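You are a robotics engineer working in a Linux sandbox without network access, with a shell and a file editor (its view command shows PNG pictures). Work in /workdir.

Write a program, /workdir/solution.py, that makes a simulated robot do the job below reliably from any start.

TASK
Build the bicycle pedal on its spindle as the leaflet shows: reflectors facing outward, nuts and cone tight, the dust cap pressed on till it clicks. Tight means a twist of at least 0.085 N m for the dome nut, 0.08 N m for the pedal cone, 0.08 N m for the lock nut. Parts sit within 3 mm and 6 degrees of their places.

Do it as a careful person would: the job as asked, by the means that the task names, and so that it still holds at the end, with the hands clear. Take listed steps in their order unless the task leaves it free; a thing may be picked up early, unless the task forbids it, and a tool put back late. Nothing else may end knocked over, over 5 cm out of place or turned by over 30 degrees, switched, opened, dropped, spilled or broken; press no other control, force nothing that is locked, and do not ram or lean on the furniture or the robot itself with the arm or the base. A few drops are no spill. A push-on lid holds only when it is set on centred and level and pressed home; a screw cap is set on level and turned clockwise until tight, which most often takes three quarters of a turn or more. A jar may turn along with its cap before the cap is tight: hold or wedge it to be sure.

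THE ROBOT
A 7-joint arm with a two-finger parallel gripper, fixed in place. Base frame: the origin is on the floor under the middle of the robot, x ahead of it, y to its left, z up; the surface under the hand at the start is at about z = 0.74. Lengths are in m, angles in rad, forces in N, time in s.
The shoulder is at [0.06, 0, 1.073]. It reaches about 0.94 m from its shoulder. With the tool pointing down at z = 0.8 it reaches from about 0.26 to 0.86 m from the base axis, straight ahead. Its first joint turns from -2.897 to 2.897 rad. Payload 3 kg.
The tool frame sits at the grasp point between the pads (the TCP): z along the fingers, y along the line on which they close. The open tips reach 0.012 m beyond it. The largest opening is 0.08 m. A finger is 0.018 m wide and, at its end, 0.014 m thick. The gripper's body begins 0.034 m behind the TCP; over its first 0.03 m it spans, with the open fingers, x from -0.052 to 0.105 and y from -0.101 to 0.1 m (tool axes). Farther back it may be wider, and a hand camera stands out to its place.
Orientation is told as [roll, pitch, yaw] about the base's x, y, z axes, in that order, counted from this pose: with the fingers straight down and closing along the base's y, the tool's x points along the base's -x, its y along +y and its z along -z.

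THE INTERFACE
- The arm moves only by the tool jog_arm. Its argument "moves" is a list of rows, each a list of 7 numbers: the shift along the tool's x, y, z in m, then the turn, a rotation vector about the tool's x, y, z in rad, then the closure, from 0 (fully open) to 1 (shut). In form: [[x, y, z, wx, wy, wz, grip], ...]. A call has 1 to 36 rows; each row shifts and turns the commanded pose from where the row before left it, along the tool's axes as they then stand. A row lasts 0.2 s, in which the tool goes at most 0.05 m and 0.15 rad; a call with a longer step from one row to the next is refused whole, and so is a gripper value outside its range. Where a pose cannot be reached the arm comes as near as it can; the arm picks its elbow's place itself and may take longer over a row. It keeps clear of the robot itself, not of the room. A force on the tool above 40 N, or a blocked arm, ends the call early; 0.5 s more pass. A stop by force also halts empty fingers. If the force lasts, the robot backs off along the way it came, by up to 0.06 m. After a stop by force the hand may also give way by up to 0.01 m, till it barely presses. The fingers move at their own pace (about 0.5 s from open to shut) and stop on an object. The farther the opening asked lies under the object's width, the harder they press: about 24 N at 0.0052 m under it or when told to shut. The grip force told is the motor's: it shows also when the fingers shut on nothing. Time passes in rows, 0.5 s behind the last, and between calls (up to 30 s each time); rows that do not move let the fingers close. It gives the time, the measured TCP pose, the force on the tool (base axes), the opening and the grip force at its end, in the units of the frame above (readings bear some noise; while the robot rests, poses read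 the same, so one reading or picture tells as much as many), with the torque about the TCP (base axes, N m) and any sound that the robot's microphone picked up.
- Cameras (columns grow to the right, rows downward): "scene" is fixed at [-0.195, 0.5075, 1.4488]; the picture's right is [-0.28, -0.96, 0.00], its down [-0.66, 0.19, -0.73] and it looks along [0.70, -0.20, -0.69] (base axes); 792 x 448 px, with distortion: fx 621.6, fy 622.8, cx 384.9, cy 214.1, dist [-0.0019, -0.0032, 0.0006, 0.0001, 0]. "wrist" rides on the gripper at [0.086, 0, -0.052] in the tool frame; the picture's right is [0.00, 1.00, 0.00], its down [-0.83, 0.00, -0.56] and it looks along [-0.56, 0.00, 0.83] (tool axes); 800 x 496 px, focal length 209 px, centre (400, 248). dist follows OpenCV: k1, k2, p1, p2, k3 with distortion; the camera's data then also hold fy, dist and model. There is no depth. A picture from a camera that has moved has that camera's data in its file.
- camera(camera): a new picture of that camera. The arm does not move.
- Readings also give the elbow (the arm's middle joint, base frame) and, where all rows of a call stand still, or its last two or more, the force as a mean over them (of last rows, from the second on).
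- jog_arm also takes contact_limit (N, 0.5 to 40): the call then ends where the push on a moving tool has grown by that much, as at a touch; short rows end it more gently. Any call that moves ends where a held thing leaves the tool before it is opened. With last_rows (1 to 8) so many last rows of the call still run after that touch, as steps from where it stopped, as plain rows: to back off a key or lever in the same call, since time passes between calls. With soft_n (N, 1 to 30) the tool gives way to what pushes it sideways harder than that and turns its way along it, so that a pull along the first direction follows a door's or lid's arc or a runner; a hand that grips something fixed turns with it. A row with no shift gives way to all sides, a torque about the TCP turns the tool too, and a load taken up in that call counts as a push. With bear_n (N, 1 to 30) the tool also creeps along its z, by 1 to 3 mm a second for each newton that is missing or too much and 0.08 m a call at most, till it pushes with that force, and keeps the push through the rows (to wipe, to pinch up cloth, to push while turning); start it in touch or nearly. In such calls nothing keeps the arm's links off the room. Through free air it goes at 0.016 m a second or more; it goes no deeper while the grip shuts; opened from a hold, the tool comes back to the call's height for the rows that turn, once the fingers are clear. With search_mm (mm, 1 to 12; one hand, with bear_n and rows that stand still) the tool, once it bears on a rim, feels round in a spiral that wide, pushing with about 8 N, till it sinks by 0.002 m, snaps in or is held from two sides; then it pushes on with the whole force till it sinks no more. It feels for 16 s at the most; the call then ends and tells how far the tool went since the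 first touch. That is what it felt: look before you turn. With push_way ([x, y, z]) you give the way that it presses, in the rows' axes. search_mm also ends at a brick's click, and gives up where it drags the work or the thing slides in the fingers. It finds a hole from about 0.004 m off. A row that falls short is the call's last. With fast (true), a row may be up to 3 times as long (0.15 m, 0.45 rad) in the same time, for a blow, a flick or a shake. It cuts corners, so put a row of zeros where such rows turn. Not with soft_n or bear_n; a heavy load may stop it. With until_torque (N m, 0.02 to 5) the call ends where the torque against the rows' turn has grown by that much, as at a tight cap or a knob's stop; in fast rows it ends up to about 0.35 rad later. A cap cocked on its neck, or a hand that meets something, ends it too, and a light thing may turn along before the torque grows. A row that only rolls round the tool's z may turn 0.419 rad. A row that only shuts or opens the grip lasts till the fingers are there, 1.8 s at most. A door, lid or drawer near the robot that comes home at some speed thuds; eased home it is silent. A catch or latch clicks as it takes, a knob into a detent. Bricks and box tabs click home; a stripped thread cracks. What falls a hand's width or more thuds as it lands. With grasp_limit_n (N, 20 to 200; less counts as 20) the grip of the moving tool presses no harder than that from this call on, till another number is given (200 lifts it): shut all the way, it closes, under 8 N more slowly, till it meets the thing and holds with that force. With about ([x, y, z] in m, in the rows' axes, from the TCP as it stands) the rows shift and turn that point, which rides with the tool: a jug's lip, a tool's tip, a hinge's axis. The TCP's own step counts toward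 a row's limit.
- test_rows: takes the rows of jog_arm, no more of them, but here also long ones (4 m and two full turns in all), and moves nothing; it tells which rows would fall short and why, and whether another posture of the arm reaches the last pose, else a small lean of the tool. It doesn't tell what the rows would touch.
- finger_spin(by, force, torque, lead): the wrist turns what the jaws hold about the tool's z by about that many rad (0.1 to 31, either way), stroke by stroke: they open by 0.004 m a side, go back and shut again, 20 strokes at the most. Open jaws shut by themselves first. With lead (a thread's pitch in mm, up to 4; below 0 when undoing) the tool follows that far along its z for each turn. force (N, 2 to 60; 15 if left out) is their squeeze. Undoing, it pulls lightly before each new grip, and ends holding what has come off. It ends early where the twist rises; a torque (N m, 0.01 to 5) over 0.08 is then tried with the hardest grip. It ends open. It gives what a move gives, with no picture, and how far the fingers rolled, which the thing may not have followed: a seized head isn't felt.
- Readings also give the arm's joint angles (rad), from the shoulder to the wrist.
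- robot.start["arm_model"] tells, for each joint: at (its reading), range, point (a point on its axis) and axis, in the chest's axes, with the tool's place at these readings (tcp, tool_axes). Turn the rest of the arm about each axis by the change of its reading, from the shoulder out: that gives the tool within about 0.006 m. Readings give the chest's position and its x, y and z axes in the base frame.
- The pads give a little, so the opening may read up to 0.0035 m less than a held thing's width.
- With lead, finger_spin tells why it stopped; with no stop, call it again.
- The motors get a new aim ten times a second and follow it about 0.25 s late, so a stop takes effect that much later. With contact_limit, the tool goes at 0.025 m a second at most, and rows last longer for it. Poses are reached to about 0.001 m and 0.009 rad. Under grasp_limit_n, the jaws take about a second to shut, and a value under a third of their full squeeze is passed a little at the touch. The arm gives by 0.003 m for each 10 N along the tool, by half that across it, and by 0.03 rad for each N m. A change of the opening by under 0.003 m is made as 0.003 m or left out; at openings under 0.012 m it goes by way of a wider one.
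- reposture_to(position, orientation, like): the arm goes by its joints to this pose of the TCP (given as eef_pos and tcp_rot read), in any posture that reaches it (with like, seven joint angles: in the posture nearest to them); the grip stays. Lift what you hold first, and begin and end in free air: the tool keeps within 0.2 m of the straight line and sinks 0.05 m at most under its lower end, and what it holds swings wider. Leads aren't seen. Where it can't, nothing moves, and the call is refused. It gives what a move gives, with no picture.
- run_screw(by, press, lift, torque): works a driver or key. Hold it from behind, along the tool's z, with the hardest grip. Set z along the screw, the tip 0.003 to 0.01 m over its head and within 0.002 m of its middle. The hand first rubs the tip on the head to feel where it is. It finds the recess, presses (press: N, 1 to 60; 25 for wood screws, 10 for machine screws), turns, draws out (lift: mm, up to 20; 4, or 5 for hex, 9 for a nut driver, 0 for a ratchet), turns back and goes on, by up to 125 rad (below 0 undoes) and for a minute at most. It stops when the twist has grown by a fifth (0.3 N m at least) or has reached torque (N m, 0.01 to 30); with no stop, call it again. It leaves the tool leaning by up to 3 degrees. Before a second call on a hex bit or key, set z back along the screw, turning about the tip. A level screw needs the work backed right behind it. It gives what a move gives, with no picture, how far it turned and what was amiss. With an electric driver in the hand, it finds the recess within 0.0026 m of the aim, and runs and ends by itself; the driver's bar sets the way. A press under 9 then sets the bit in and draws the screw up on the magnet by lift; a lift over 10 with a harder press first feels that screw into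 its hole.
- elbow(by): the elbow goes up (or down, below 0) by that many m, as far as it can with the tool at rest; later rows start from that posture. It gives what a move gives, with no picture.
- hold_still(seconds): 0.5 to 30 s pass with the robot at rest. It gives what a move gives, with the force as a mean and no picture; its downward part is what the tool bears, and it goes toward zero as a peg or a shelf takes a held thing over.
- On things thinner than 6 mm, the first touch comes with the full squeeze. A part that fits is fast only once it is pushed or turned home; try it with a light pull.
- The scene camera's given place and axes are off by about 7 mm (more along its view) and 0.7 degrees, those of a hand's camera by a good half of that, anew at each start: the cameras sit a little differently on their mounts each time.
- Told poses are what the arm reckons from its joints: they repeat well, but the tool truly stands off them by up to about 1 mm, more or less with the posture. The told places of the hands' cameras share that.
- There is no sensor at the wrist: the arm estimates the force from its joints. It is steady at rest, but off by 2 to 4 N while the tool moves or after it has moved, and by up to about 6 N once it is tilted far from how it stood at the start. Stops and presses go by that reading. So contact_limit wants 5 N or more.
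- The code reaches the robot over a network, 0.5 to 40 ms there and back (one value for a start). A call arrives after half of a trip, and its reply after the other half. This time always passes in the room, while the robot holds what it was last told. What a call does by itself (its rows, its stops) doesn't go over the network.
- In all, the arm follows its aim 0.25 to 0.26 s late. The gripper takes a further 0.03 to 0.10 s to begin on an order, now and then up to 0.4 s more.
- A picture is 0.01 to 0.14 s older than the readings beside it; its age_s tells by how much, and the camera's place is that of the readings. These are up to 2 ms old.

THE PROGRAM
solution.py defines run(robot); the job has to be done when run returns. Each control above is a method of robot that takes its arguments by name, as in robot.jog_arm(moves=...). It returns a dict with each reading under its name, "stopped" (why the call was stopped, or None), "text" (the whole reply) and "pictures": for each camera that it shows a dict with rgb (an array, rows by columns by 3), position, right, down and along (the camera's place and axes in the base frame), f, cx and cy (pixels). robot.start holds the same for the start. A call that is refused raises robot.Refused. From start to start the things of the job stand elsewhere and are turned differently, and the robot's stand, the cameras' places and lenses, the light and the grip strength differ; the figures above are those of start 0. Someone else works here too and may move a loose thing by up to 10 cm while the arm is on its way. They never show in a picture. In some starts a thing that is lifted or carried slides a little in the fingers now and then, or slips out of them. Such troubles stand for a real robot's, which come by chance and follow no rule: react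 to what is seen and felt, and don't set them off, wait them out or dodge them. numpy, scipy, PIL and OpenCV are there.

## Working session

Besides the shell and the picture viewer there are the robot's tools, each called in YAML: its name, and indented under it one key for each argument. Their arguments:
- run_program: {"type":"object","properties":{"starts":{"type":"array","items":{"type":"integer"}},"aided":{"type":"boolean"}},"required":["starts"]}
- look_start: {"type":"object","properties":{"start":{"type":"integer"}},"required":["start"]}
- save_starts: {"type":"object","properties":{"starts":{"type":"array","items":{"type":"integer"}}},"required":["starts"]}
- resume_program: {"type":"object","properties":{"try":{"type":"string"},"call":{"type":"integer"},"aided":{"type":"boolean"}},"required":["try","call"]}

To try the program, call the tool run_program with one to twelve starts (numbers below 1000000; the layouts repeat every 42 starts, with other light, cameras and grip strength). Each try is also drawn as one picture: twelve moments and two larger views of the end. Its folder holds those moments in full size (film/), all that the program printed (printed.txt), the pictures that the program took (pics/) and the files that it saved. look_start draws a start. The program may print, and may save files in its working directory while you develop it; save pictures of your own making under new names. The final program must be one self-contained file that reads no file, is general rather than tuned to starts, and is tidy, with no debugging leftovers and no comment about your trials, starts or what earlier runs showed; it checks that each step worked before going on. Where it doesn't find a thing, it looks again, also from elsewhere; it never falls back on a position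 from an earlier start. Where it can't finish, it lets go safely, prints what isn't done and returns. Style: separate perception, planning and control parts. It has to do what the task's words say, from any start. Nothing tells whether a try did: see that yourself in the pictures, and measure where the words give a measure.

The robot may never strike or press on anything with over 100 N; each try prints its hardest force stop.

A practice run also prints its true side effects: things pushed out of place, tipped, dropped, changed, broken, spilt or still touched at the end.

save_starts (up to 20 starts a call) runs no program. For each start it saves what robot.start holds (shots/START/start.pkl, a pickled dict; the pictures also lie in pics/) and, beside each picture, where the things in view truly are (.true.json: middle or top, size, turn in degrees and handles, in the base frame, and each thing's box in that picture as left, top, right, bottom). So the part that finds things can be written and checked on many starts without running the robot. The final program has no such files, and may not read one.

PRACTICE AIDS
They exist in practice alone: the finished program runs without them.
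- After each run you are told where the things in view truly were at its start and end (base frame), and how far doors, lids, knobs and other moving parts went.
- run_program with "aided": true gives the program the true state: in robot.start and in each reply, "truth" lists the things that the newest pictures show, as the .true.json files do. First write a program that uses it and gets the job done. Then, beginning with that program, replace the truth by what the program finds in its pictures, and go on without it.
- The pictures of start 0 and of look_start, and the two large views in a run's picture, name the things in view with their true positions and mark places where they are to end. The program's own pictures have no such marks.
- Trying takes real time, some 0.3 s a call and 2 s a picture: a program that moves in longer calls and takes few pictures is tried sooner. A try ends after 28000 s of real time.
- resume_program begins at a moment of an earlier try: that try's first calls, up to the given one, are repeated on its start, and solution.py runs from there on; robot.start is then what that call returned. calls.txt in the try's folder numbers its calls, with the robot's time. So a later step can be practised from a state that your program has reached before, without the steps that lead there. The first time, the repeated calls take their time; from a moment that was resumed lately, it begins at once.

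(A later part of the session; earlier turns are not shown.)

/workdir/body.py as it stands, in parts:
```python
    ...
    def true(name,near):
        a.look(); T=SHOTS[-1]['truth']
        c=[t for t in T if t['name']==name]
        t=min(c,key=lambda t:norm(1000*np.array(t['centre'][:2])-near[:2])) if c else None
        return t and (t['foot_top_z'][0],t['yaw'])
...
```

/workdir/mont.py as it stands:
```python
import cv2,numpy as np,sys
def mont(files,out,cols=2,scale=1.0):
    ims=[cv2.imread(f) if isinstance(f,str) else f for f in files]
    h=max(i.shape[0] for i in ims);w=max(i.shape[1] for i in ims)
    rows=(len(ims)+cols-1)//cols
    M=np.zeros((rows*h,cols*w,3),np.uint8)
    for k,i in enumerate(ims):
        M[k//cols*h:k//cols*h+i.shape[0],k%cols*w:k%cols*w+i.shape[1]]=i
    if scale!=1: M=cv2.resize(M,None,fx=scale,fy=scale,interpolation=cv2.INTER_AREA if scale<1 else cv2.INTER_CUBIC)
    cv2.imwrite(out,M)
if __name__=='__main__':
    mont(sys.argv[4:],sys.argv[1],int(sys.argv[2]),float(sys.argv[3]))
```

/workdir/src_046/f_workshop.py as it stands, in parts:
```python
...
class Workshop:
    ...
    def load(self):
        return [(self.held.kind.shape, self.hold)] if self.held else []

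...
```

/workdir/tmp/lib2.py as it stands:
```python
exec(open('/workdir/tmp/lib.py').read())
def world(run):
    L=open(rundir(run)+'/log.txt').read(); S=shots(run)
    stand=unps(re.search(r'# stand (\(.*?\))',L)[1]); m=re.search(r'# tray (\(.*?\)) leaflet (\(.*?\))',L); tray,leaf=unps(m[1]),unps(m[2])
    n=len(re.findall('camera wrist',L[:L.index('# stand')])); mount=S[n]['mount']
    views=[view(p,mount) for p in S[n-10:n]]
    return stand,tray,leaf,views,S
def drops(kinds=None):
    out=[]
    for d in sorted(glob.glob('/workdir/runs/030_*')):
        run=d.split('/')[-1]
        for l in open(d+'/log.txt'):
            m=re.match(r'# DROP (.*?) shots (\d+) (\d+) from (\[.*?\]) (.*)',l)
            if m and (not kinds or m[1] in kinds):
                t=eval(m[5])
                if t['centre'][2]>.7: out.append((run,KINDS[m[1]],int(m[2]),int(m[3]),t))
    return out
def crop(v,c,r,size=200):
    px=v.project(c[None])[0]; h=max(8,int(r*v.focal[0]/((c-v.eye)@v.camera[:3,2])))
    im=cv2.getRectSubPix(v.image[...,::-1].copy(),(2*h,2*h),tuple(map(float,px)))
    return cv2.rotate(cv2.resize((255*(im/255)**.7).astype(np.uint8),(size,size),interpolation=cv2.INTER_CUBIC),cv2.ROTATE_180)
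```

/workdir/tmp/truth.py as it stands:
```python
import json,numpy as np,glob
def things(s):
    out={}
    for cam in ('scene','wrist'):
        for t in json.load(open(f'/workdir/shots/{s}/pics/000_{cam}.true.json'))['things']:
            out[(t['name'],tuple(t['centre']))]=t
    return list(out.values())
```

View /workdir/runs/046_start1044/film.png

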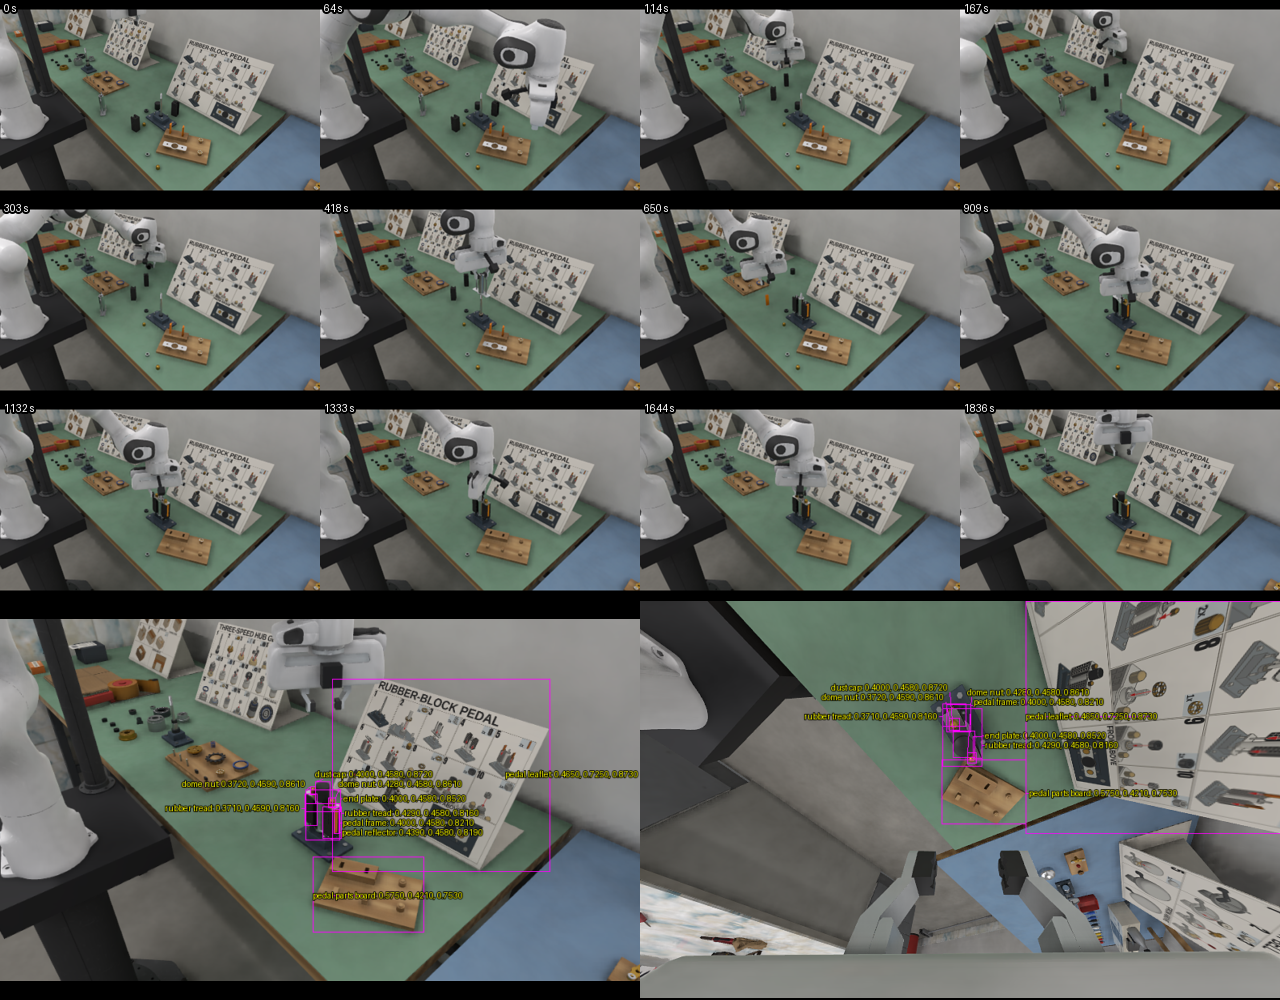

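```bash
cd /workdir; ls runs/046_start1044 runs/046_start1044/film; ls runs/046_start1044/pics | wc -l; grep -n -i "stop\|thud" runs/046_start1044/calls.txt | head -20; head -c 600 runs/046_start1044/calls.txt; cat tmp/c11.py; cat src/e_arm.py
```

```text
runs/046_start1044:
calls.txt
film
film.png
pics
printed.txt
solution.py

runs/046_start1044/film:
00_0s.png
01_64s.png
02_114s.png
03_167s.png
04_303s.png
05_418s.png
06_650s.png
07_909s.png
08_1132s.png
09_1333s.png
10_1644s.png
11_1836s.png
302
1 0.9 s jog_arm
2 3.6 s jog_arm
3 3.6 s camera
4 6.1 s jog_arm
5 6.1 s camera
6 10.1 s jog_arm
7 10.1 s camera
8 14.5 s jog_arm
9 14.5 s camera
10 17.0 s jog_arm
11 17.0 s camera
12 19.5 s jog_arm
13 19.5 s camera
14 22.1 s jog_arm
15 22.1 s camera
16 24.6 s jog_arm
17 24.6 s camera
18 27.3 s jog_arm
19 27.3 s camera
20 33.5 s jog_arm
21 33.5 s camera
22 63.5 s test_rows
23 63.6 s test_rows
24 64.5 s jog_arm
25 65.4 s jog_arm
26 68.1 s jog_arm
27 68.2 s camera
28 69.9 s jog_arm
29 69.9 s camera
30 73.8 s jog_arm
31 74.7 s jog_arm
32 74.7 s camera
33 76.2 s jog_arm
34 76.4 s test_rows
35 80.7 simport cv2,numpy as np,sys
run=sys.argv[1]; ims=[]
for n in sys.argv[2:]:
    im=cv2.imread(f'/workdir/runs/{run}/pics/{int(n):03d}_wrist.png'); im=cv2.rotate(im,cv2.ROTATE_180)[80:400,200:600].copy()
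    cv2.putText(im,n,(5,20),0,.7,(0,0,255),2); ims.append(im)
while len(ims)%4: ims.append(ims[0]*0)
cv2.imwrite('/workdir/tmp/m1.png',np.vstack([np.hstack(ims[i:i+4]) for i in range(0,len(ims),4)]))


# ======================================================================================
# Control
# ======================================================================================

class Unfinished(Exception):
    """The job cannot be finished."""


class Setback(Exception):
    """A step went wrong in a way that another attempt may mend."""


class NoGrasp(Setback):
    """The hand cannot get at a part in the way that is needed."""


class Dropped(Setback):
    def __str__(self):
        return "the part has left the fingers"


class Arm:
    """Moves the hand to poses in the base frame, keeping track of the pose last commanded."""

    def __init__(self, robot):
        self.robot, self.reading = robot, robot.start
        self.mount, self.clarity = CAMERA_MOUNT, 1.0
        self.closure = float(np.clip(1 - self.gap / OPEN, 0, 1)) if self.reading["grasp_force"] < 5 else 1.0
        self.offset = np.zeros(3)
        self.aim = self.measured

    @property
    def gap(self):
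        return 1000 * self.reading["finger_gap"]

    @property
    def force(self):
        return np.array(self.reading["wrist_force"])

    @property
    def measured(self):
        """The tool's pose by the last reading, shifted into the frame in which the hand camera is told."""
        axes = Rotation.from_euler("xyz", self.reading["tcp_rot"]).as_matrix() @ POINTING_DOWN[:3, :3]
        return make_pose(axes, 1000 * np.array(self.reading["eef_pos"]) + self.offset)

    def call(self, control, **arguments):
        try:
            return getattr(self.robot, control)(**arguments)
        except self.robot.Refused as refusal:
            raise Setback(f"the robot refused a call: {refusal}") from refusal

    def look(self):
        view = View(self.call("camera", camera="wrist")["pictures"]["wrist"], self.mount, self.gap, self.clarity)
        change = 0.8 * (view.tool - self.measured)[:3, 3]
        self.offset = self.offset + change
        self.aim = shift(*change) @ self.aim
        return view

    def rows_to(self, goals, stride, sweep):
        """Rows that lead straight from goal to goal, and the commanded pose after each."""
        rows, poses = [], [self.aim]
        for goal in goals:
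            start = poses[-1]
            count = path_length(start, goal, stride, sweep)
            for share in np.arange(1, count + 1) / count:
                step = inv(poses[-1]) @ between(start, goal, share)
                slide, swing = step[:3, 3].round(1), rotvec(step).round(3)
                rows.append([*map(float, slide / 1000), *map(float, swing), self.closure])
                poses.append(poses[-1] @ shift(*slide) @ turn(*swing))
        return rows, poses

    def can_reach(self, *goals):
        rows = self.rows_to(goals, 200, 0.6)[0]
        with suppress(Setback):
            return "every row is in reach" in self.call("test_rows", moves=rows[:36])["text"]
        return False

    def raise_elbow(self):
        """The elbow drifts aside as the arm works, while the plans count on its being up."""
        way = wrist_of(self.aim) - SHOULDER
        aside = (1000 * np.array(self.reading["elbow"]) - SHOULDER) @ [-way[1], way[0], 0] / norm(way[:2])
        if abs(aside) > 60:
            self.reading = self.call("elbow", by=0.2)
            note('  elbow %.0f -> %.0f' % (aside, (1000 * np.array(self.reading["elbow"]) - SHOULDER) @ [-way[1], way[0], 0] / norm(way[:2])), (self.measured - self.aim)[:3, 3].round(1))  #D

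    def move(self, *goals, stride=40.0, sweep=0.14, sync=True, **limits):
        """Returns whether the hand came to the last goal without a stop."""
        rows, poses = self.rows_to(goals, stride, sweep)
        for first in range(0, len(rows), 36):
            self.reading = self.call("jog_arm", moves=rows[first:first + 36], **limits)
            stop = self.reading["stopped"]
            if stop:
                self.aim = self.stop_pose(poses[first:first + 37]) if "row's line" in stop else self.measured
                if "left the tool" in stop:
                    raise Dropped
                return False
        self.aim = poses[-1]
        slack = (self.measured - self.aim)[:3, 3]
        self.aim = shift(*(0.3 * slack * (sync and norm(slack) < 1.5))) @ self.aim
        return True

    def stop_pose(self, poses):
        """After a touch, the commanded pose is that point of the rows' path which lies nearest to the tool."""
        measured, options = self.measured, []
        for start, end in zip(poses, poses[1:]):
            way, rest = (np.r_[step[:3, 3], 100 * rotvec(step)] for step in (inv(start) @ end, inv(start) @ measured))
            share = np.clip(way @ rest / max(way @ way, 1e-9), 0, 1)
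            options.append((norm(rest - share * way), between(start, end, share)))
        miss, pose = min(options, key=lambda option: option[0])
        return pose if miss < 3 else measured

    def go(self, *goals, **options):
        """Moves through free air, and makes sure of having arrived."""
        for _ in range(3):
            if not self.move(*goals, goals[-1], **options):
                raise Setback(f"the arm was stopped: {self.reading['stopped']}")
            miss = inv(self.aim) @ self.measured
            if norm(miss[:3, 3]) < 1.6 and norm(rotvec(miss)) < 0.013:
                return
            self.aim, goals = self.measured, goals[-1:]
        if norm(miss[:3, 3]) > 4:
            raise Setback("the arm does not reach its goal")

    def reach_down(self, goal):
        """Lowers the open hand round a part, gently."""
        for _ in range(2):
            if self.move(goal, goal, goal, stride=4, contact_limit=9):
                break
        if norm((self.measured - goal)[:3, 3]) > 2.5:
            raise Setback("the hand does not come down to the part")

    def press(self, goal, most):
        """Pushes down harder and harder at a pose, up to that many N. Returns whether something has clicked."""
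        for depth in np.arange(0, 14, 1.5):
            free = self.move(shift(z=-depth) @ goal, shift(z=-depth) @ goal, stride=1.5, sync=False)
            note('  pressed', self.reading.get('heard'), self.force, (self.measured - goal)[:3, 3].round(1))  #D
            if "snap" in self.reading.get("heard", ""):
                return True
            if not free or self.force[2] > most or (self.measured - goal)[2, 3] < -3:
                break
        return False

    def jaws(self, gap):
        self.closure = float(np.clip(1 - gap / OPEN, 0, 1))
        self.reading = self.call("jog_arm", moves=[[0.0] * 6 + [self.closure]])

    def roll(self, angle):
        self.move(self.aim @ turn(z=angle), self.aim @ turn(z=angle))

    def strokes(self, count, angle, start):
        """Turns a nut clockwise stroke by stroke, beginning and ending with open jaws at the pose start."""
        def rows(roll, closure):
            return [[0.0] * 6 + [closure]] + [[0.0] * 5 + [roll / 3, closure]] * 3 + [[0.0] * 6 + [closure]]

        for first in range(0, count, 3):
            stroke = rows(angle, 1.0) + rows(-angle, self.closure)
            self.reading = self.call("jog_arm", moves=stroke * min(3, count - first))
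            if "thud" in self.reading.get("heard", ""):
                raise Setback("something has fallen")
            if self.reading["stopped"]:
                self.aim = self.measured
                self.jaws(OPEN * (1 - self.closure))
            self.go(start)

    def spin(self, start, **how):
        """A stroke of the robot's own nut turning, which ends with open jaws. Returns whether the twist was reached."""
        self.go(start)
        self.reading = self.call("finger_spin", **how)
        self.aim, self.closure = self.measured, float(np.clip(1 - self.gap / OPEN, 0, 1))
        note('  spin', how['torque'], self.reading['text'][self.reading['text'].find('fingers rolled'):][:64].replace('\n', ' '))  #D
        return "twist at the wrist rose" in self.reading["text"]
```

```bash
cd /workdir; python3 - <<'P'
import cv2,numpy as np
f='runs/046_start1044/film/'
ims=[cv2.imread(f+n) for n in ('00_0s.png','02_114s.png','03_167s.png','04_303s.png')]
print(ims[0].shape)
cv2.imwrite('tmp/m1.png',np.vstack([np.hstack(ims[:2]),np.hstack(ims[2:])]))
P
sed -n 35,175p runs/046_start1044/calls.txt | awk '{printf "%s:%s:%s ",$1,$2,substr($4,1,4)}'; echo; ls runs/046_start1044/pics | head -5; cat runs/046_start1044/pics/015_wrist.json 2>/dev/null| head -20
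```

```text
(400, 640, 3)
35:80.7:jog_ 36:83.4:jog_ 37:84.1:jog_ 38:85.0:jog_ 39:86.7:jog_ 40:88.3:test 41:88.4:test 42:89.3:jog_ 43:90.2:jog_ 44:95.0:jog_ 45:95.0:came 46:96.7:jog_ 47:96.7:came 48:100.5:jog_ 49:101.4:jog_ 50:101.4:came 51:102.9:jog_ 52:103.1:test 53:108.5:jog_ 54:111.2:jog_ 55:111.9:jog_ 56:112.8:jog_ 57:114.5:jog_ 58:116.6:test 59:116.7:test 60:117.6:jog_ 61:118.5:jog_ 62:120.8:jog_ 63:120.8:came 64:122.4:jog_ 65:122.4:came 66:125.6:jog_ 67:127.0:jog_ 68:127.0:came 69:128.4:jog_ 70:128.7:test 71:132.1:jog_ 72:133.0:jog_ 73:134.7:jog_ 74:134.8:test 75:136.9:jog_ 76:136.9:came 77:136.9:test 78:140.4:jog_ 79:140.4:came 80:140.5:test 81:144.0:jog_ 82:145.2:elbo 83:145.2:came 84:157.1:test 85:163.2:jog_ 86:164.4:jog_ 87:164.5:test 88:166.6:jog_ 89:166.6:came 90:166.6:test 91:170.1:jog_ 92:170.1:came 93:170.2:test 94:173.7:jog_ 95:173.7:came 96:185.1:test 97:191.6:jog_ 98:192.5:jog_ 99:192.5:came 100:192.6:test 101:197.1:jog_ 102:197.1:came 103:197.2:test 104:201.5:jog_ 105:202.4:jog_ 106:202.4:came 107:226.3:test 108:227.5:test 109:228.4:jog_ 110:229.3:jog_ 111:231.2:jog_ 112:231.2:came 113:232.8:jog_ 114:232.8:came 115:235.7:jog_ 116:237.1:jog_ 117:237.1:came 118:238.4:jog_ 119:239.6:test 120:246.8:jog_ 121:249.5:jog_ 122:250.2:jog_ 123:251.1:jog_ 124:253.2:jog_ 125:254.0:test 126:254.2:test 127:255.1:jog_ 128:255.8:jog_ 129:257.5:jog_ 130:257.5:came 131:259.7:jog_ 132:259.7:test 133:261.8:jog_ 134:261.8:came 135:261.9:test 136:265.4:jog_ 137:265.4:came 138:265.4:test 139:268.9:jog_ 140:268.9:came 141:288.2:test 142:288.4:test 143:289.3:jog_ 144:290.0:jog_ 145:294.9:jog_ 146:294.9:came 147:296.4:test 148:296.7:test 149:297.8:jog_ 150:297.8:came 151:301.2:jog_ 152:302.1:jog_ 153:302.1:came 154:303.4:jog_ 155:303.8:test 156:306.5:jog_ 157:309.2:jog_ 158:309.9:jog_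 159:310.9:jog_ 160:312.9:jog_ 161:313.8:test 162:313.8:test 163:314.7:jog_ 164:315.6:jog_ 165:317.9:jog_ 166:317.9:came 167:319.3:test 168:319.3:test 169:320.2:jog_ 170:320.9:jog_ 171:323.9:jog_ 172:323.9:came 173:326.3:jog_ 174:326.3:came 175:329.1:test 
000_scene.json
000_scene.png
000_wrist.json
000_wrist.png
003_wrist.json
```

View /workdir/tmp/m1.png

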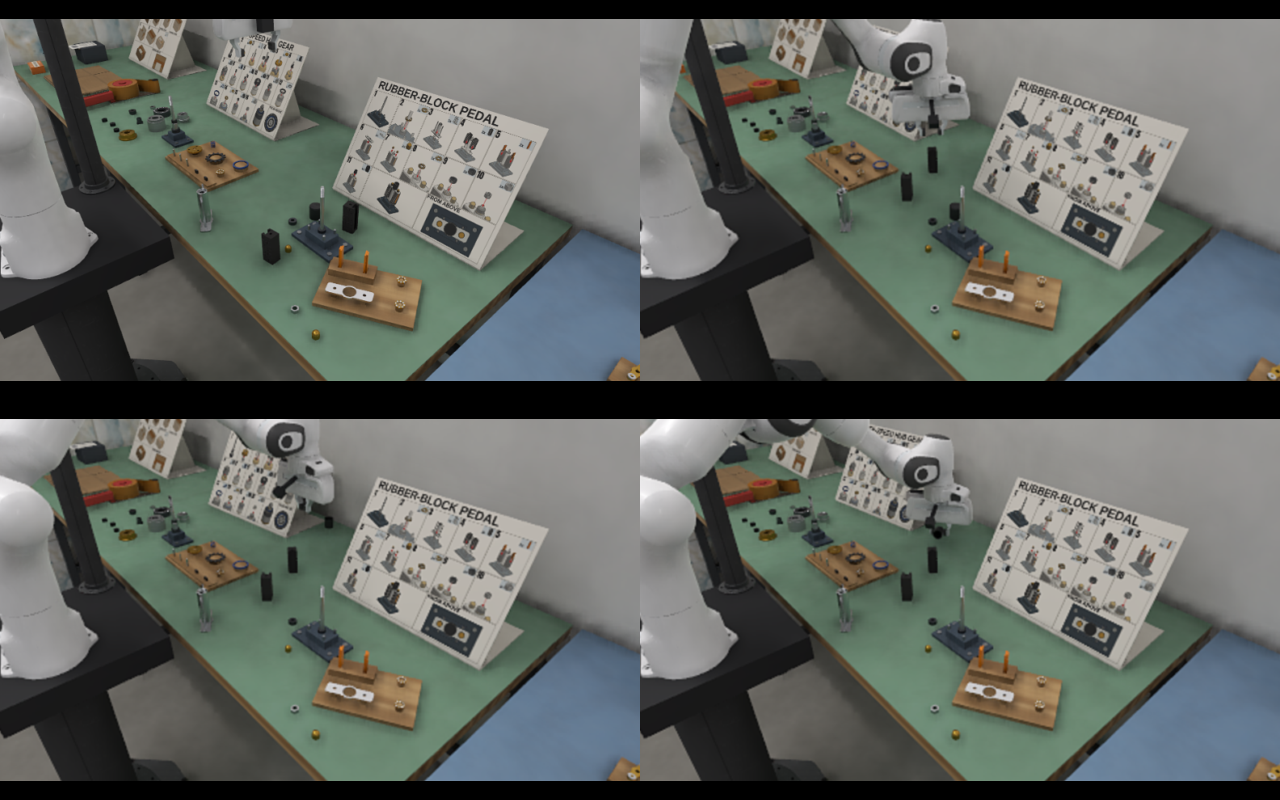

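```bash
cd /workdir; sed -n 1,232p src/c_search.py; grep -n -i "leaflet" -B1 -A8 src/a_geometry.py | sed -n 1,60p
```

```text
TABLE_RGB = np.array([101, 130, 110], np.float32)
SOFTNESS = (0.05, 0.05, 0.12)
# Ranges of redness, yellowness and brightness, in a picture that is balanced on the green of the table.
COLOURS = {
    "table": [((-0.34, -0.14), (0.07, 0.27), (0.4, 1.7))],
    "steel": [((-0.11, 0.07), (-0.07, 0.11), (0.76, 9))],
    "black": [((-0.25, 0.15), (-0.07, 0.25), (-1, 0.38)), ((-0.11, 0.08), (-0.06, 0.11), (-1, 0.8))],
    "dark steel": [((-0.25, 0.15), (-0.07, 0.25), (-1, 0.42)), ((-0.11, 0.08), (-0.08, 0.11), (-1, 1.1))],
    "blue": [((-0.2, -0.03), (-0.28, -0.06), (0.2, 0.9))],
    "wood": [((0.13, 0.37), (0.16, 0.44), (0.35, 1.7))],
    "brass": [((-0.08, 0.33), (0.4, 1.0), (0.2, 9))],
    "speckled": [((-0.06, 0.22), (0.03, 0.6), (0.5, 9))],
    "orange": [((0.38, 1.5), (0.3, 1.2), (0.2, 9))],
}


def table_rgb(views):
    pixels = np.concatenate([view.image[::3, ::3].reshape(-1, 3) for view in views])
    red, green, blue = (pixels + np.float32(4)).T
    greenish = pixels[(green > 1.13 * red) & (green > 1.1 * blue)]
    return np.median(greenish, axis=0).astype(np.float32) if len(greenish) > 100 else TABLE_RGB


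def specks(image):
    """How surely each pixel lies at a pale spot that is too small for a short line to fit into (0 to 1)."""
    blue, diagonal = blurred(image[..., 2], 0.7), np.eye(5, dtype=np.uint8)
    lines = np.ones((1, 7), np.uint8), np.ones((7, 1), np.uint8), diagonal, diagonal[::-1].copy()
    plain = np.max([cv2.morphologyEx(blue, cv2.MORPH_OPEN, line) for line in lines], axis=0)
    return ((cv2.dilate((blue - plain) / (plain + 20), np.ones((3, 3))) - 0.05) / 0.07).clip(0, 1)


def colour_map(image, colour):
    """How surely each pixel of a balanced picture has that colour (0 to 1)."""
    most = 1
    if colour == "speckled":    # the balls and the cage of a race blend to the colour of wood, which has no specks
        image, most = blurred(image, 1.2), specks(image)
    red, green, blue = cv2.split(image)
    level = (red + green + blue) / 3
    features = (red - green) / (level + 12), (green - blue) / (level + 12), level / float(TABLE_RGB.mean())
    return np.max([np.min([np.minimum(value - low, high - value) / soft + 0.5
                           for value, (low, high), soft in zip(features, ranges, SOFTNESS)], axis=0)
                   for ranges in COLOURS[colour]], axis=0).clip(0, most)


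def grid(centre, radius, step):
    span = np.arange(-radius, radius + step / 2, step)
    return np.stack([*np.meshgrid(span, span, indexing="ij"), np.zeros((len(span),) * 2)], -1) + centre


def blurred(level, spread):
    return cv2.GaussianBlur(level, (0, 0), spread)


def peaks(points, level, least):
    found = (level == cv2.dilate(level, np.ones((7, 7)))) & (level > least)
    return points[found][np.argsort(-level[found])]


class Evidence:
    """Views that are asked together which colour a point in the room has. Screens are left out of them."""

    def __init__(self, views, screens=()):
        self.views = views
        self.clear = [1 - view.silhouettes(screens) for view in views]
        self.gains = {mounted: TABLE_RGB / table_rgb([view for view in views if bool(view.hand) == mounted])
                      for mounted in {bool(view.hand) for view in views}}
        self.maps = {}

    def readings(self, colour, points):
        """For each view, how surely a table of points has the colour, and how well the view shows them."""
        if colour not in self.maps:
            maps = (colour_map(view.image * self.gains[bool(view.hand)], colour) for view in self.views)
            self.maps[colour] = [np.dstack([255 * sure * clear, 255 * clear]).astype(np.uint8)
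                                 for sure, clear in zip(maps, self.clear)]
        points = points.astype(np.float32)
        for view, layers in zip(self.views, self.maps[colour]):
            local = cv2.transform(points, inv(view.camera)[:3])
            depth = local[..., 2].clip(min=1)
            columns, rows = (local[..., i] / depth * float(view.focal[i]) + float(view.centre[i]) for i in (0, 1))
            sure, shown = cv2.split(cv2.remap(layers, columns, rows, cv2.INTER_LINEAR) / np.float32(255))
            yield sure, shown, float(view.focal[0]) / depth.clip(min=150)

    def share(self, colour, points):
        """The share of the views that show the points in the colour; sharper views count more."""
        total, weight = 0, 0.05
        for sure, shown, sharpness in self.readings(colour, points):
            total, weight = total + sure * sharpness, weight + shown * sharpness
        return total / weight

    def ever(self, colour, points):
        """How surely any one view shows the points in the colour."""
        return np.max([sure * (sharpness > 0.3) for sure, _, sharpness in self.readings(colour, points)], axis=0)

    def patches(self, colour, points, least):
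        """Those points of a grid where a patch some four steps wide has the colour, the surest first."""
        return peaks(points, blurred(self.share(colour, points) ** 2, 1.2), least)

    def match(self, pattern, poses):
        """How well a pattern of (points, colour, weight) fits at each of the poses."""
        return sum(weight * (self.share(colour, points @ poses[:, :3, :3].swapaxes(1, 2) + poses[:, None, :3, 3])
                             ** 2).mean(1) for points, colour, weight in pattern)

    def search(self, pattern, centre, radius, yaws, rounds=3):
        """The best upright pose of a pattern near centre, and its match."""
        yaws, step = np.array(yaws, float), radius / 3
        spread = np.ptp(yaws) / max(len(yaws) - 1, 1)
        for _ in range(rounds):
            places = grid(centre, radius, step).reshape(-1, 3)
            poses = np.repeat([turn(z=yaw) for yaw in yaws], len(places), axis=0)
            poses[:, :3, 3] = np.tile(places, (len(yaws), 1))
            scores = self.match(pattern, poses)
            best = poses[scores.argmax()]
            centre, radius, step, spread = best[:3, 3], step, step / 2, spread / 2
            yaws = np.unique(yaw_of(best) + spread * np.arange(-2, 3))
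        return best, scores.max()

    def tumble(self, pattern, pose, count=240):
        """The best pose of a pattern near a given one, however it may lean, and its match."""
        random, poses, middle = np.random.default_rng(0), pose[None], pattern[0][0].mean(0)
        for spread in 0.75 ** np.arange(9):
            steps = np.tile(np.eye(4), (count, 1, 1))
            steps[:, :3, :3] = Rotation.from_rotvec(random.normal(0, 0.3 * spread, (count, 3))).as_matrix()
            steps[:, :3, 3] = middle - steps[:, :3, :3] @ middle + random.normal(0, 6 * spread, (count, 3))
            poses = np.r_[poses, np.resize(poses, steps.shape) @ steps]
            scores = self.match(pattern, poses)
            poses = poses[np.argsort(-scores)[:12]]
        return poses[0], scores.max()


def probes(shape, pose, near, far, count=70, tops_only=False):
    """Points over the ground whose distance from a shape lies in a range; inside, it is below zero."""
    corners = carry(pose, shape.skeleton)
    low, high = corners.min(0) - max(far, 0), corners.max(0) + max(far, 0)
    points = np.random.default_rng(0).uniform(np.r_[low[:2], max(low[2], 0)], high, (40000, 3))
    distances = shape.distance(carry(inv(pose), points))
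    points = points[(distances > near) & (distances < far)]
    if tops_only:
        points = points[shape.distance(carry(inv(pose), points + [0, 0, 2.5])) > 0]
    return points[:count]


def rim(corners, margin, z=0.0, count=12):
    """Points round a rectangle, a margin outside it."""
    corners = corners + margin * np.sign(corners - corners.mean(0))
    points = np.concatenate([np.linspace(a, b, count, endpoint=False) for a, b in zip(corners, np.roll(corners, 1, 0))])
    return np.c_[points, np.full(len(points), z)]


def stand_pattern():
    return [(probes(STAND, np.eye(4), -2, -0.5, tops_only=True), "blue", 0.5), (rim(STAND_BASE, -5, 7), "blue", 0.5),
            (rim(STAND_BASE, 8), "blue", -1.0), (rim(STAND_BASE, 12), "table", 0.3)]


def tray_pattern():
    pattern = [(rim(TRAY_BOARD, -7, 9.5), "wood", 0.7), (rim(TRAY_BOARD, 8), "wood", -0.7)]
    for kind, place in TRAY_PLACES[2:]:
        pattern.append((probes(kind.shape, place, -9, -0.5, 30), kind.colour, 0.3))
    return pattern


def leaflet_pattern():
    across, up = np.meshgrid(np.linspace(-202, 202, 16), [0.03, 0.2, 0.5, 0.8, 0.97])
    sheet = np.c_[across.ravel(), 165 * up.ravel(), 265 * up.ravel()]
    front = np.c_[across[0], np.full(16, -10), np.zeros(16)]
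    sides = np.array([[222 * side, y, 0] for side in SIDES for y in (-10, 0, 10, 20)])
    return [(sheet, "steel", 0.3), (sheet[:16], "steel", 0.3), (sheet, "table", -1.0), (sheet[:16], "table", -0.5),
            (front, "table", 0.4), (sides, "table", 0.3)]


STAND_PATTERN, TRAY_PATTERN, LEAFLET_PATTERN = stand_pattern(), tray_pattern(), leaflet_pattern()


def on_table(point):
    return np.array([point[0], point[1], TABLE_Z])


def is_ground(shape, pose):
    """Whether other things can come to rest on this one."""
    return shape in (STAND, TRAY, PLATE) and pose[2, 3] < TABLE_Z + 30


def on_ground(points, things):
    """The points, set down on the table or on whichever of the things is ground."""
    points, tops = points * [1, 1, 0], np.full(points.shape[:-1], TABLE_Z)
    for shape, pose in things:
        if is_ground(shape, pose):
            tops = np.maximum(tops, -shape.first_hit(carry(inv(pose), points), -pose[2, :3]))
    return points + tops.clip(max=TABLE_Z + 28.6)[..., None] * [0, 0, 1]


def table_top(evidence, centre):
    """The table's top round centre, as a slab without the corners that lie beyond the arm's reach."""
    points = grid(on_table(centre), 650, 10)
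    green = (evidence.share("table", points) > 0.5) & (norm(points - on_table(SHOULDER), axis=-1) < 1000)
    labels = cv2.connectedComponents(cv2.morphologyEx(green.astype(np.uint8), cv2.MORPH_OPEN, np.ones((3, 3))))[1]
    largest = points[labels == 1 + np.bincount(labels[labels > 0] - 1).argmax()]
    return Shape().solid(cv2.convexHull(largest[:, :2].astype(np.float32))[:, 0].astype(float), 0, 2 * TABLE_Z)


def find_work(evidence, centre, radius):
    """The poses of the pedal's tray, within a radius of centre, and of the stand beside it; or None."""
    seeds = evidence.patches("wood", grid(on_table(centre) + [0, 0, 10], radius, 20), 0.1)[:8]
    tray, match = best_of(evidence.search(TRAY_PATTERN, on_table(seed), 75, ALL_ROUND, 4) for seed in seeds)
    if match < 0.55:
        return None
    seeds = evidence.patches("blue", grid(on_table(tray[:3, 3]) + [0, 0, 12], 330, 12.5), 0.05)[:5]
    stand, match = best_of(evidence.search(STAND_PATTERN, on_table(seed), 30, ALL_ROUND[:12], 4) for seed in seeds)
    return (tray, stand) if match > 0.45 else None


def refined(evidence, pattern, pose):
    return evidence.search(pattern, pose[:3, 3], 12, yaw_of(pose) + np.arange(-2, 3) * 0.04)[0]


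def follow_tray(tray, views):
    """The tray's pose: as it was, unless the views bear out another one much better."""
    rough = Evidence(views).search(TRAY_PATTERN, tray[:3, 3], 120, yaw_of(tray) + np.arange(-4, 5) * 0.15, 5)[0]
    poses = [fit_pose(TRAY, guess, views, ON_TABLE, COARSE) for guess in (tray, rough)]
    pose, score = best_of((pose, agreement(TRAY, pose, views)) for pose in poses)
    return pose if score > max(0.3, agreement(TRAY, tray, views) + 0.15) else tray


def find_leaflet(evidence, stand):
    """The leaflet stands behind the work and faces the robot."""
    yaws = bearing_of(stand[:3, 3]) - pi / 2 + np.arange(-9, 10) * pi / 18
    seeds = grid(stand[:3, 3], 280, 140).reshape(-1, 3)
    rough = sorted((evidence.search(LEAFLET_PATTERN, seed, 60, yaws, 1) for seed in seeds), key=lambda pair: -pair[1])
    return best_of(evidence.search(LEAFLET_PATTERN, pose[:3, 3], 45, yaw_of(pose) + np.arange(-2, 3) * 0.08, 4)
                   for pose, _ in rough[:3])[0]

276-
277:def leaflet_shape():
278-    """A sheet that leans on a prop. The origin is the middle of its front foot, and y points to its back."""
279-    shape = Shape().solid(np.array([[0, 0], [193, 0], [165, 265]]), -210, 210, turn(z=pi / 2) @ turn(x=pi / 2))
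280-    corners = np.array([[-210, 0, 0], [210, 0, 0], [210, 165, 265], [-210, 165, 265]])
281-    for a, b in zip(corners, np.roll(corners, 1, 0)):
282-        shape.line(a, b, 30)
283-    return shape
284-
285-
286:TRAY, LEAFLET = tray_shape(), leaflet_shape()
287-WHOLE_PEDAL = Shape().solid(rectangle(-44, 44, -12, 12), 38, 129).solid(polygon(15.5, 16), 38, 149)
288-STAND, PLATE, FRAME, TREAD, REFLECTOR = stand_shape(), plate_shape(), frame_shape(), tread_shape(), reflector_shape()
289-RACE, DOME, CONE, LOCK_NUT, CAP = race_shape(), dome_shape(), cone_shape(), lock_nut_shape(), cap_shape()
290-
291-# ---- The hand, in the tool frame. ----
292-
293-TIP = 12.0
294-PAD = np.array([[x, 0, z] for x in np.linspace(-9, 9, 10) for z in np.linspace(-6, TIP, 10)])
```

```bash
cd /workdir; python3 - <<'P'
import glob,json,collections
names=collections.Counter(); L={}
for f in sorted(glob.glob('shots/*/**/*.true.json',recursive=True)):
    d=json.load(open(f)); 
    items=d if isinstance(d,list) else d.get('things',d)
    for t in items:
        names[t['name']]+=1
        if 'leaflet' in t['name'] or t['size'][2]>0.09: L.setdefault(t['name'],t)
print(names)
for k,t in L.items(): print(k,t)
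P
cat tmp/lib3.py | head -60
```

```text
Counter({'pedal ball race': 176, 'rubber tread': 176, 'pedal reflector': 176, 'dome nut': 176, 'pedal frame': 88, 'end plate': 88, 'pedal cone': 88, 'lock nut': 88, 'dust cap': 88, 'pedal parts board': 36, 'pawl': 10, 'hub ball race': 8, 'snap ring': 8, 'bell dome': 6, 'bell striker': 4, 'bell parts board': 2, 'sprocket': 2, 'pedal leaflet': 2})
pedal leaflet {'name': 'pedal leaflet', 'centre': [0.531, 0.661, 0.873], 'size': [0.42, 0.193, 0.265], 'yaw': -40.0, 'tilt': 0, 'foot_top_z': [0.74, 1.005], 'box': [473, 39, 763, 361]}
exec(open('/workdir/tmp/lib2.py').read())
def log(run): return open(rundir(run)+'/log.txt').read()
def shop_of(run):
    stand,tray,leaf,views,S=world(run); L=log(run)
    shop=Workshop(None); shop.stand,shop.tray,shop.leaflet=stand,tray,leaf
    shop.evidence=Evidence(views); shop.table=table_top(shop.evidence,stand[:3,3])
    shop.parts=[Part(k,tray@p,p,stowed=True) for k,p in TRAY_PLACES]+[Part(KINDS[m[1]],unps(m[2])) for m in re.finditer(r'# found (.*?) (\(.*?\))',L)][:8]
    shop.background=Evidence(views,shop.obstacles()[3:])
    return shop,S
def events(run,pat):
    """(last shots, match) for each log line matching"""
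    cur=[]
    for l in log(run).split('\n'):
        m=re.search(r'camera wrist shot (\d+)',l)
        if m: cur.append(int(m[1]))
        m=re.search(pat,l)
        if m: yield cur[-3:],m
def arr(t): return np.array(list(map(float,t.split())))
def topmap(things,centre,r=200,sc=1.5,extra=()):
    im=np.full((int(2*r*sc),)*2+(3,),255,np.uint8)
    def px(p): return ((np.c_[-(p[:,1]-centre[1]),-(p[:,0]-centre[0])]+r)*sc).astype(np.int32)
    for lst,col in ((things,(90,90,90)),(extra,(0,0,255))):
        for sh,P in lst:
            for c in sh.corners: cv2.polylines(im,[cv2.convexHull(px(carry(P,c)))],True,col,1)
    cv2.rectangle(im,(0,0),im.shape[:2],(0,0,0),1); return im
```

```bash
cd /workdir; ls runs | sed 's/_start/ /' | awk '{printf "%s/%s ",$1,$2}'; echo; sed -n 1,200p tmp/lib.py; cat tmp/lib2.py; cat runs/046_start1044/pics/003_wrist.json
```

```text
002/1 005/8 006/8 007/8 008/8 009/8 010/8 011/8 012/8 013/8 014/8 015/8 016/8 017/8 018/8 019/8 020/8 021/8 022/8 023/8 024/0 024/10 024/16 024/2 024/22 024/27 024/28 024/35 024/36 024/37 024/6 024/7 025/8 026/0 026/27 026/8 027/8 029/0 029/1 029/12 029/27 029/3 029/4 029/5 029/6 029/7 029/9 030/13 030/14 030/15 030/17 030/18 030/3 031/10 031/11 031/16 031/2 031/23 031/27 031/36 031/37 031/5 031/8 032/10 032/16 032/23 033/19 033/20 033/21 033/22 033/24 033/25 033/26 033/28 034/20 034/21 034/24 034/26 034/29 034/30 034/31 034/32 035/11 035/21 035/24 035/30 035/32 035/33 035/36 035/37 036/44 036/53 036/72 036/76 036/77 036/79 036/80 036/81 036/82 036/83 037/43 037/46 037/51 037/54 037/55 037/63 037/66 037/72 037/75 037/83 038/63 039/63 040/55 041/55 042/100 042/84 042/87 042/89 042/90 042/91 042/92 042/94 042/98 042/99 043/1025 043/1026 043/1027 043/1028 043/1030 043/1031 043/1033 043/1034 043/1035 043/1036 044/1031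 044/1035 045/27 045/3 045/8 046/1037 046/1038 046/1039 046/1040 046/1041 046/1042 046/1043 046/1044 046/1045 046/1046 
import sys,pickle,glob
sys.path.insert(0,'/workdir'); sys.path.insert(0,'/workdir/tmp')
NOTES=[]
def note(*a): NOTES.append(' '.join(map(str,a)))
def tag(t): pass
for f in sorted(glob.glob('/workdir/src/*.py')): exec(open(f).read())
from mont import mont
from truth import things
D=np.radians
def start(s): return pickle.load(open(f'/workdir/shots/{s}/start.pkl','rb'))
def tool_of(r): return make_pose(Rotation.from_euler("xyz", r["tcp_rot"]).as_matrix() @ POINTING_DOWN[:3, :3], 1000*np.array(r['eef_pos']))
def ps(T): return '(%.2f %.2f %.2f yaw %.1f tilt %.1f %.1f)'%(*T[:3,3],np.degrees(yaw_of(T)),np.degrees(T[0,2]),np.degrees(T[1,2]))
MOUNT8=CAMERA_MOUNT@shift(.71,-.55,4.26)@turn(0,-.00113,-.0017)
def rundir(run): return sorted(glob.glob('/workdir/runs/'+run+'*'),key=len)[0]
class Shot(dict):
    def __missing__(s,k):
        if k!='rgb': raise KeyError(k)
        return cv2.imread(s['file'])[...,::-1].copy()
def shots(run):
    d=rundir(run); S=[Shot(p) for p in pickle.load(open(d+'/shots.pkl','rb'))]
    F=sorted(glob.glob(d+'/pics/*_wrist.png'),key=lambda f:int(f.split('/')[-1].split('_')[0]))
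    for p,f in zip(S,F[len(F)-len(S):]): p['file']=f
    return S
def view(p,mount=None): return View(p,p.get('mount',MOUNT8) if mount is None else mount,1000*p['read']['finger_gap'])
def overlay(v,items,sc=3,pad=25,box=None,label='',rot=True,occl=()):
    im=cv2.resize((255*(v.image[...,::-1]/255)**.75).astype(np.uint8),None,fx=sc,fy=sc,interpolation=cv2.INTER_CUBIC); allp=[]
    for sh,P in items:
        _,px,_=v.model_edges(sh,P,occl); allp.append(px)
        for q in (px+.5)*sc: cv2.circle(im,(int(q[0]),int(q[1])),1,(0,0,255),-1)
    allp=np.concatenate(allp)
    if box is None:
        if len(allp)==0: return np.zeros((20,20,3),np.uint8)
        box=np.r_[allp.min(0)-pad,allp.max(0)+pad].clip(0).astype(int)
    x0,y0,x1,y1=np.array(box)*sc; im=im[y0:y1,x0:x1]
    im=cv2.rotate(im,cv2.ROTATE_180) if rot else im.copy(); cv2.putText(im,label,(4,16),0,.55,(0,255,255),2); return im
import re
KINDS={k.name:k for k in (*LOOSE_KINDS,RACE_KIND,PLATE_KIND,REFLECTOR_KIND)}
def unps(t):
    x,y,z,yaw,a,b=map(float,re.findall(r'-?\d+\.\d+',t)[:6]); a,b=D(a),D(b); n=np.array([a,b,np.sqrt(max(0,1-a*a-b*b))])
    X=np.array([np.cos(D(yaw)),np.sin(D(yaw)),0]); X[2]=-(X@n)/max(n[2],1e-3); X/=norm(X)
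    return make_pose(np.c_[X,np.cross(n,X),n],(x,y,z))
def picks(run):
    """(kind, pose on table, index of gripped shot, index of flight shot, confirm shots)"""
    out=[]; cur=None; conf=[]
    for l in open(rundir(run)+'/log.txt'):
        m=re.search(r'camera wrist shot (\d+)',l)
        if m: shot=int(m[1])
        m=re.match(r'#  confirm (.*?) (\(.*\))',l)
        if m: kind,pose=KINDS[m[1]],unps(m[2]); conf=conf[-1:]+[shot]
        if 'at rest' in l: cur=[kind,pose,shot,None,conf]; out.append(cur)
        if 'in flight' in l and cur and cur[3] is None: cur[3]=shot
    return out
def sheet(ims,c):
    h,w=max(i.shape[0] for i in ims),max(i.shape[1] for i in ims)
    ims=[cv2.copyMakeBorder(i,0,h-i.shape[0],0,w-i.shape[1],0) for i in ims]; ims+=[np.zeros_like(ims[0])]*(-len(ims)%c)
    cv2.imwrite('/workdir/tmp/m1.png',np.vstack([np.hstack(ims[i:i+c]) for i in range(0,len(ims),c)]))
exec(open('/workdir/tmp/lib.py').read())
def world(run):
    L=open(rundir(run)+'/log.txt').read(); S=shots(run)
    stand=unps(re.search(r'# stand (\(.*?\))',L)[1]); m=re.search(r'# tray (\(.*?\)) leaflet (\(.*?\))',L); tray,leaf=unps(m[1]),unps(m[2])
    n=len(re.findall('camera wrist',L[:L.index('# stand')])); mount=S[n]['mount']
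    views=[view(p,mount) for p in S[n-10:n]]
    return stand,tray,leaf,views,S
def drops(kinds=None):
    out=[]
    for d in sorted(glob.glob('/workdir/runs/030_*')):
        run=d.split('/')[-1]
        for l in open(d+'/log.txt'):
            m=re.match(r'# DROP (.*?) shots (\d+) (\d+) from (\[.*?\]) (.*)',l)
            if m and (not kinds or m[1] in kinds):
                t=eval(m[5])
                if t['centre'][2]>.7: out.append((run,KINDS[m[1]],int(m[2]),int(m[3]),t))
    return out
def crop(v,c,r,size=200):
    px=v.project(c[None])[0]; h=max(8,int(r*v.focal[0]/((c-v.eye)@v.camera[:3,2])))
    im=cv2.getRectSubPix(v.image[...,::-1].copy(),(2*h,2*h),tuple(map(float,px)))
    return cv2.rotate(cv2.resize((255*(im/255)**.7).astype(np.uint8),(size,size),interpolation=cv2.INTER_CUBIC),cv2.ROTATE_180)
{"position": [0.2111, 0.423, 1.1174], "right": [-0.8037, 0.5951, -0.0012], "down": [0.4918, 0.6653, 0.5617], "along": [0.3351, 0.4508, -0.8274], "f": 209.0, "cx": 400.0, "cy": 248.0, "age_s": 0.035}
```

```bash
cd /workdir; python3 - <<'P'
import cv2,numpy as np,glob
ims=[]
for s in (1044,1043,1040,1037):
    fs=sorted(glob.glob(f'runs/046_start{s}/pics/*_wrist.png'))
    row=[cv2.resize(cv2.rotate(cv2.imread(f),cv2.ROTATE_180),None,fx=.66,fy=.66,interpolation=cv2.INTER_AREA) for f in fs[1:4]]
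    ims.append(np.hstack(row))
cv2.imwrite('tmp/m1.png',np.vstack(ims))
P
```

```text
(no output)
```

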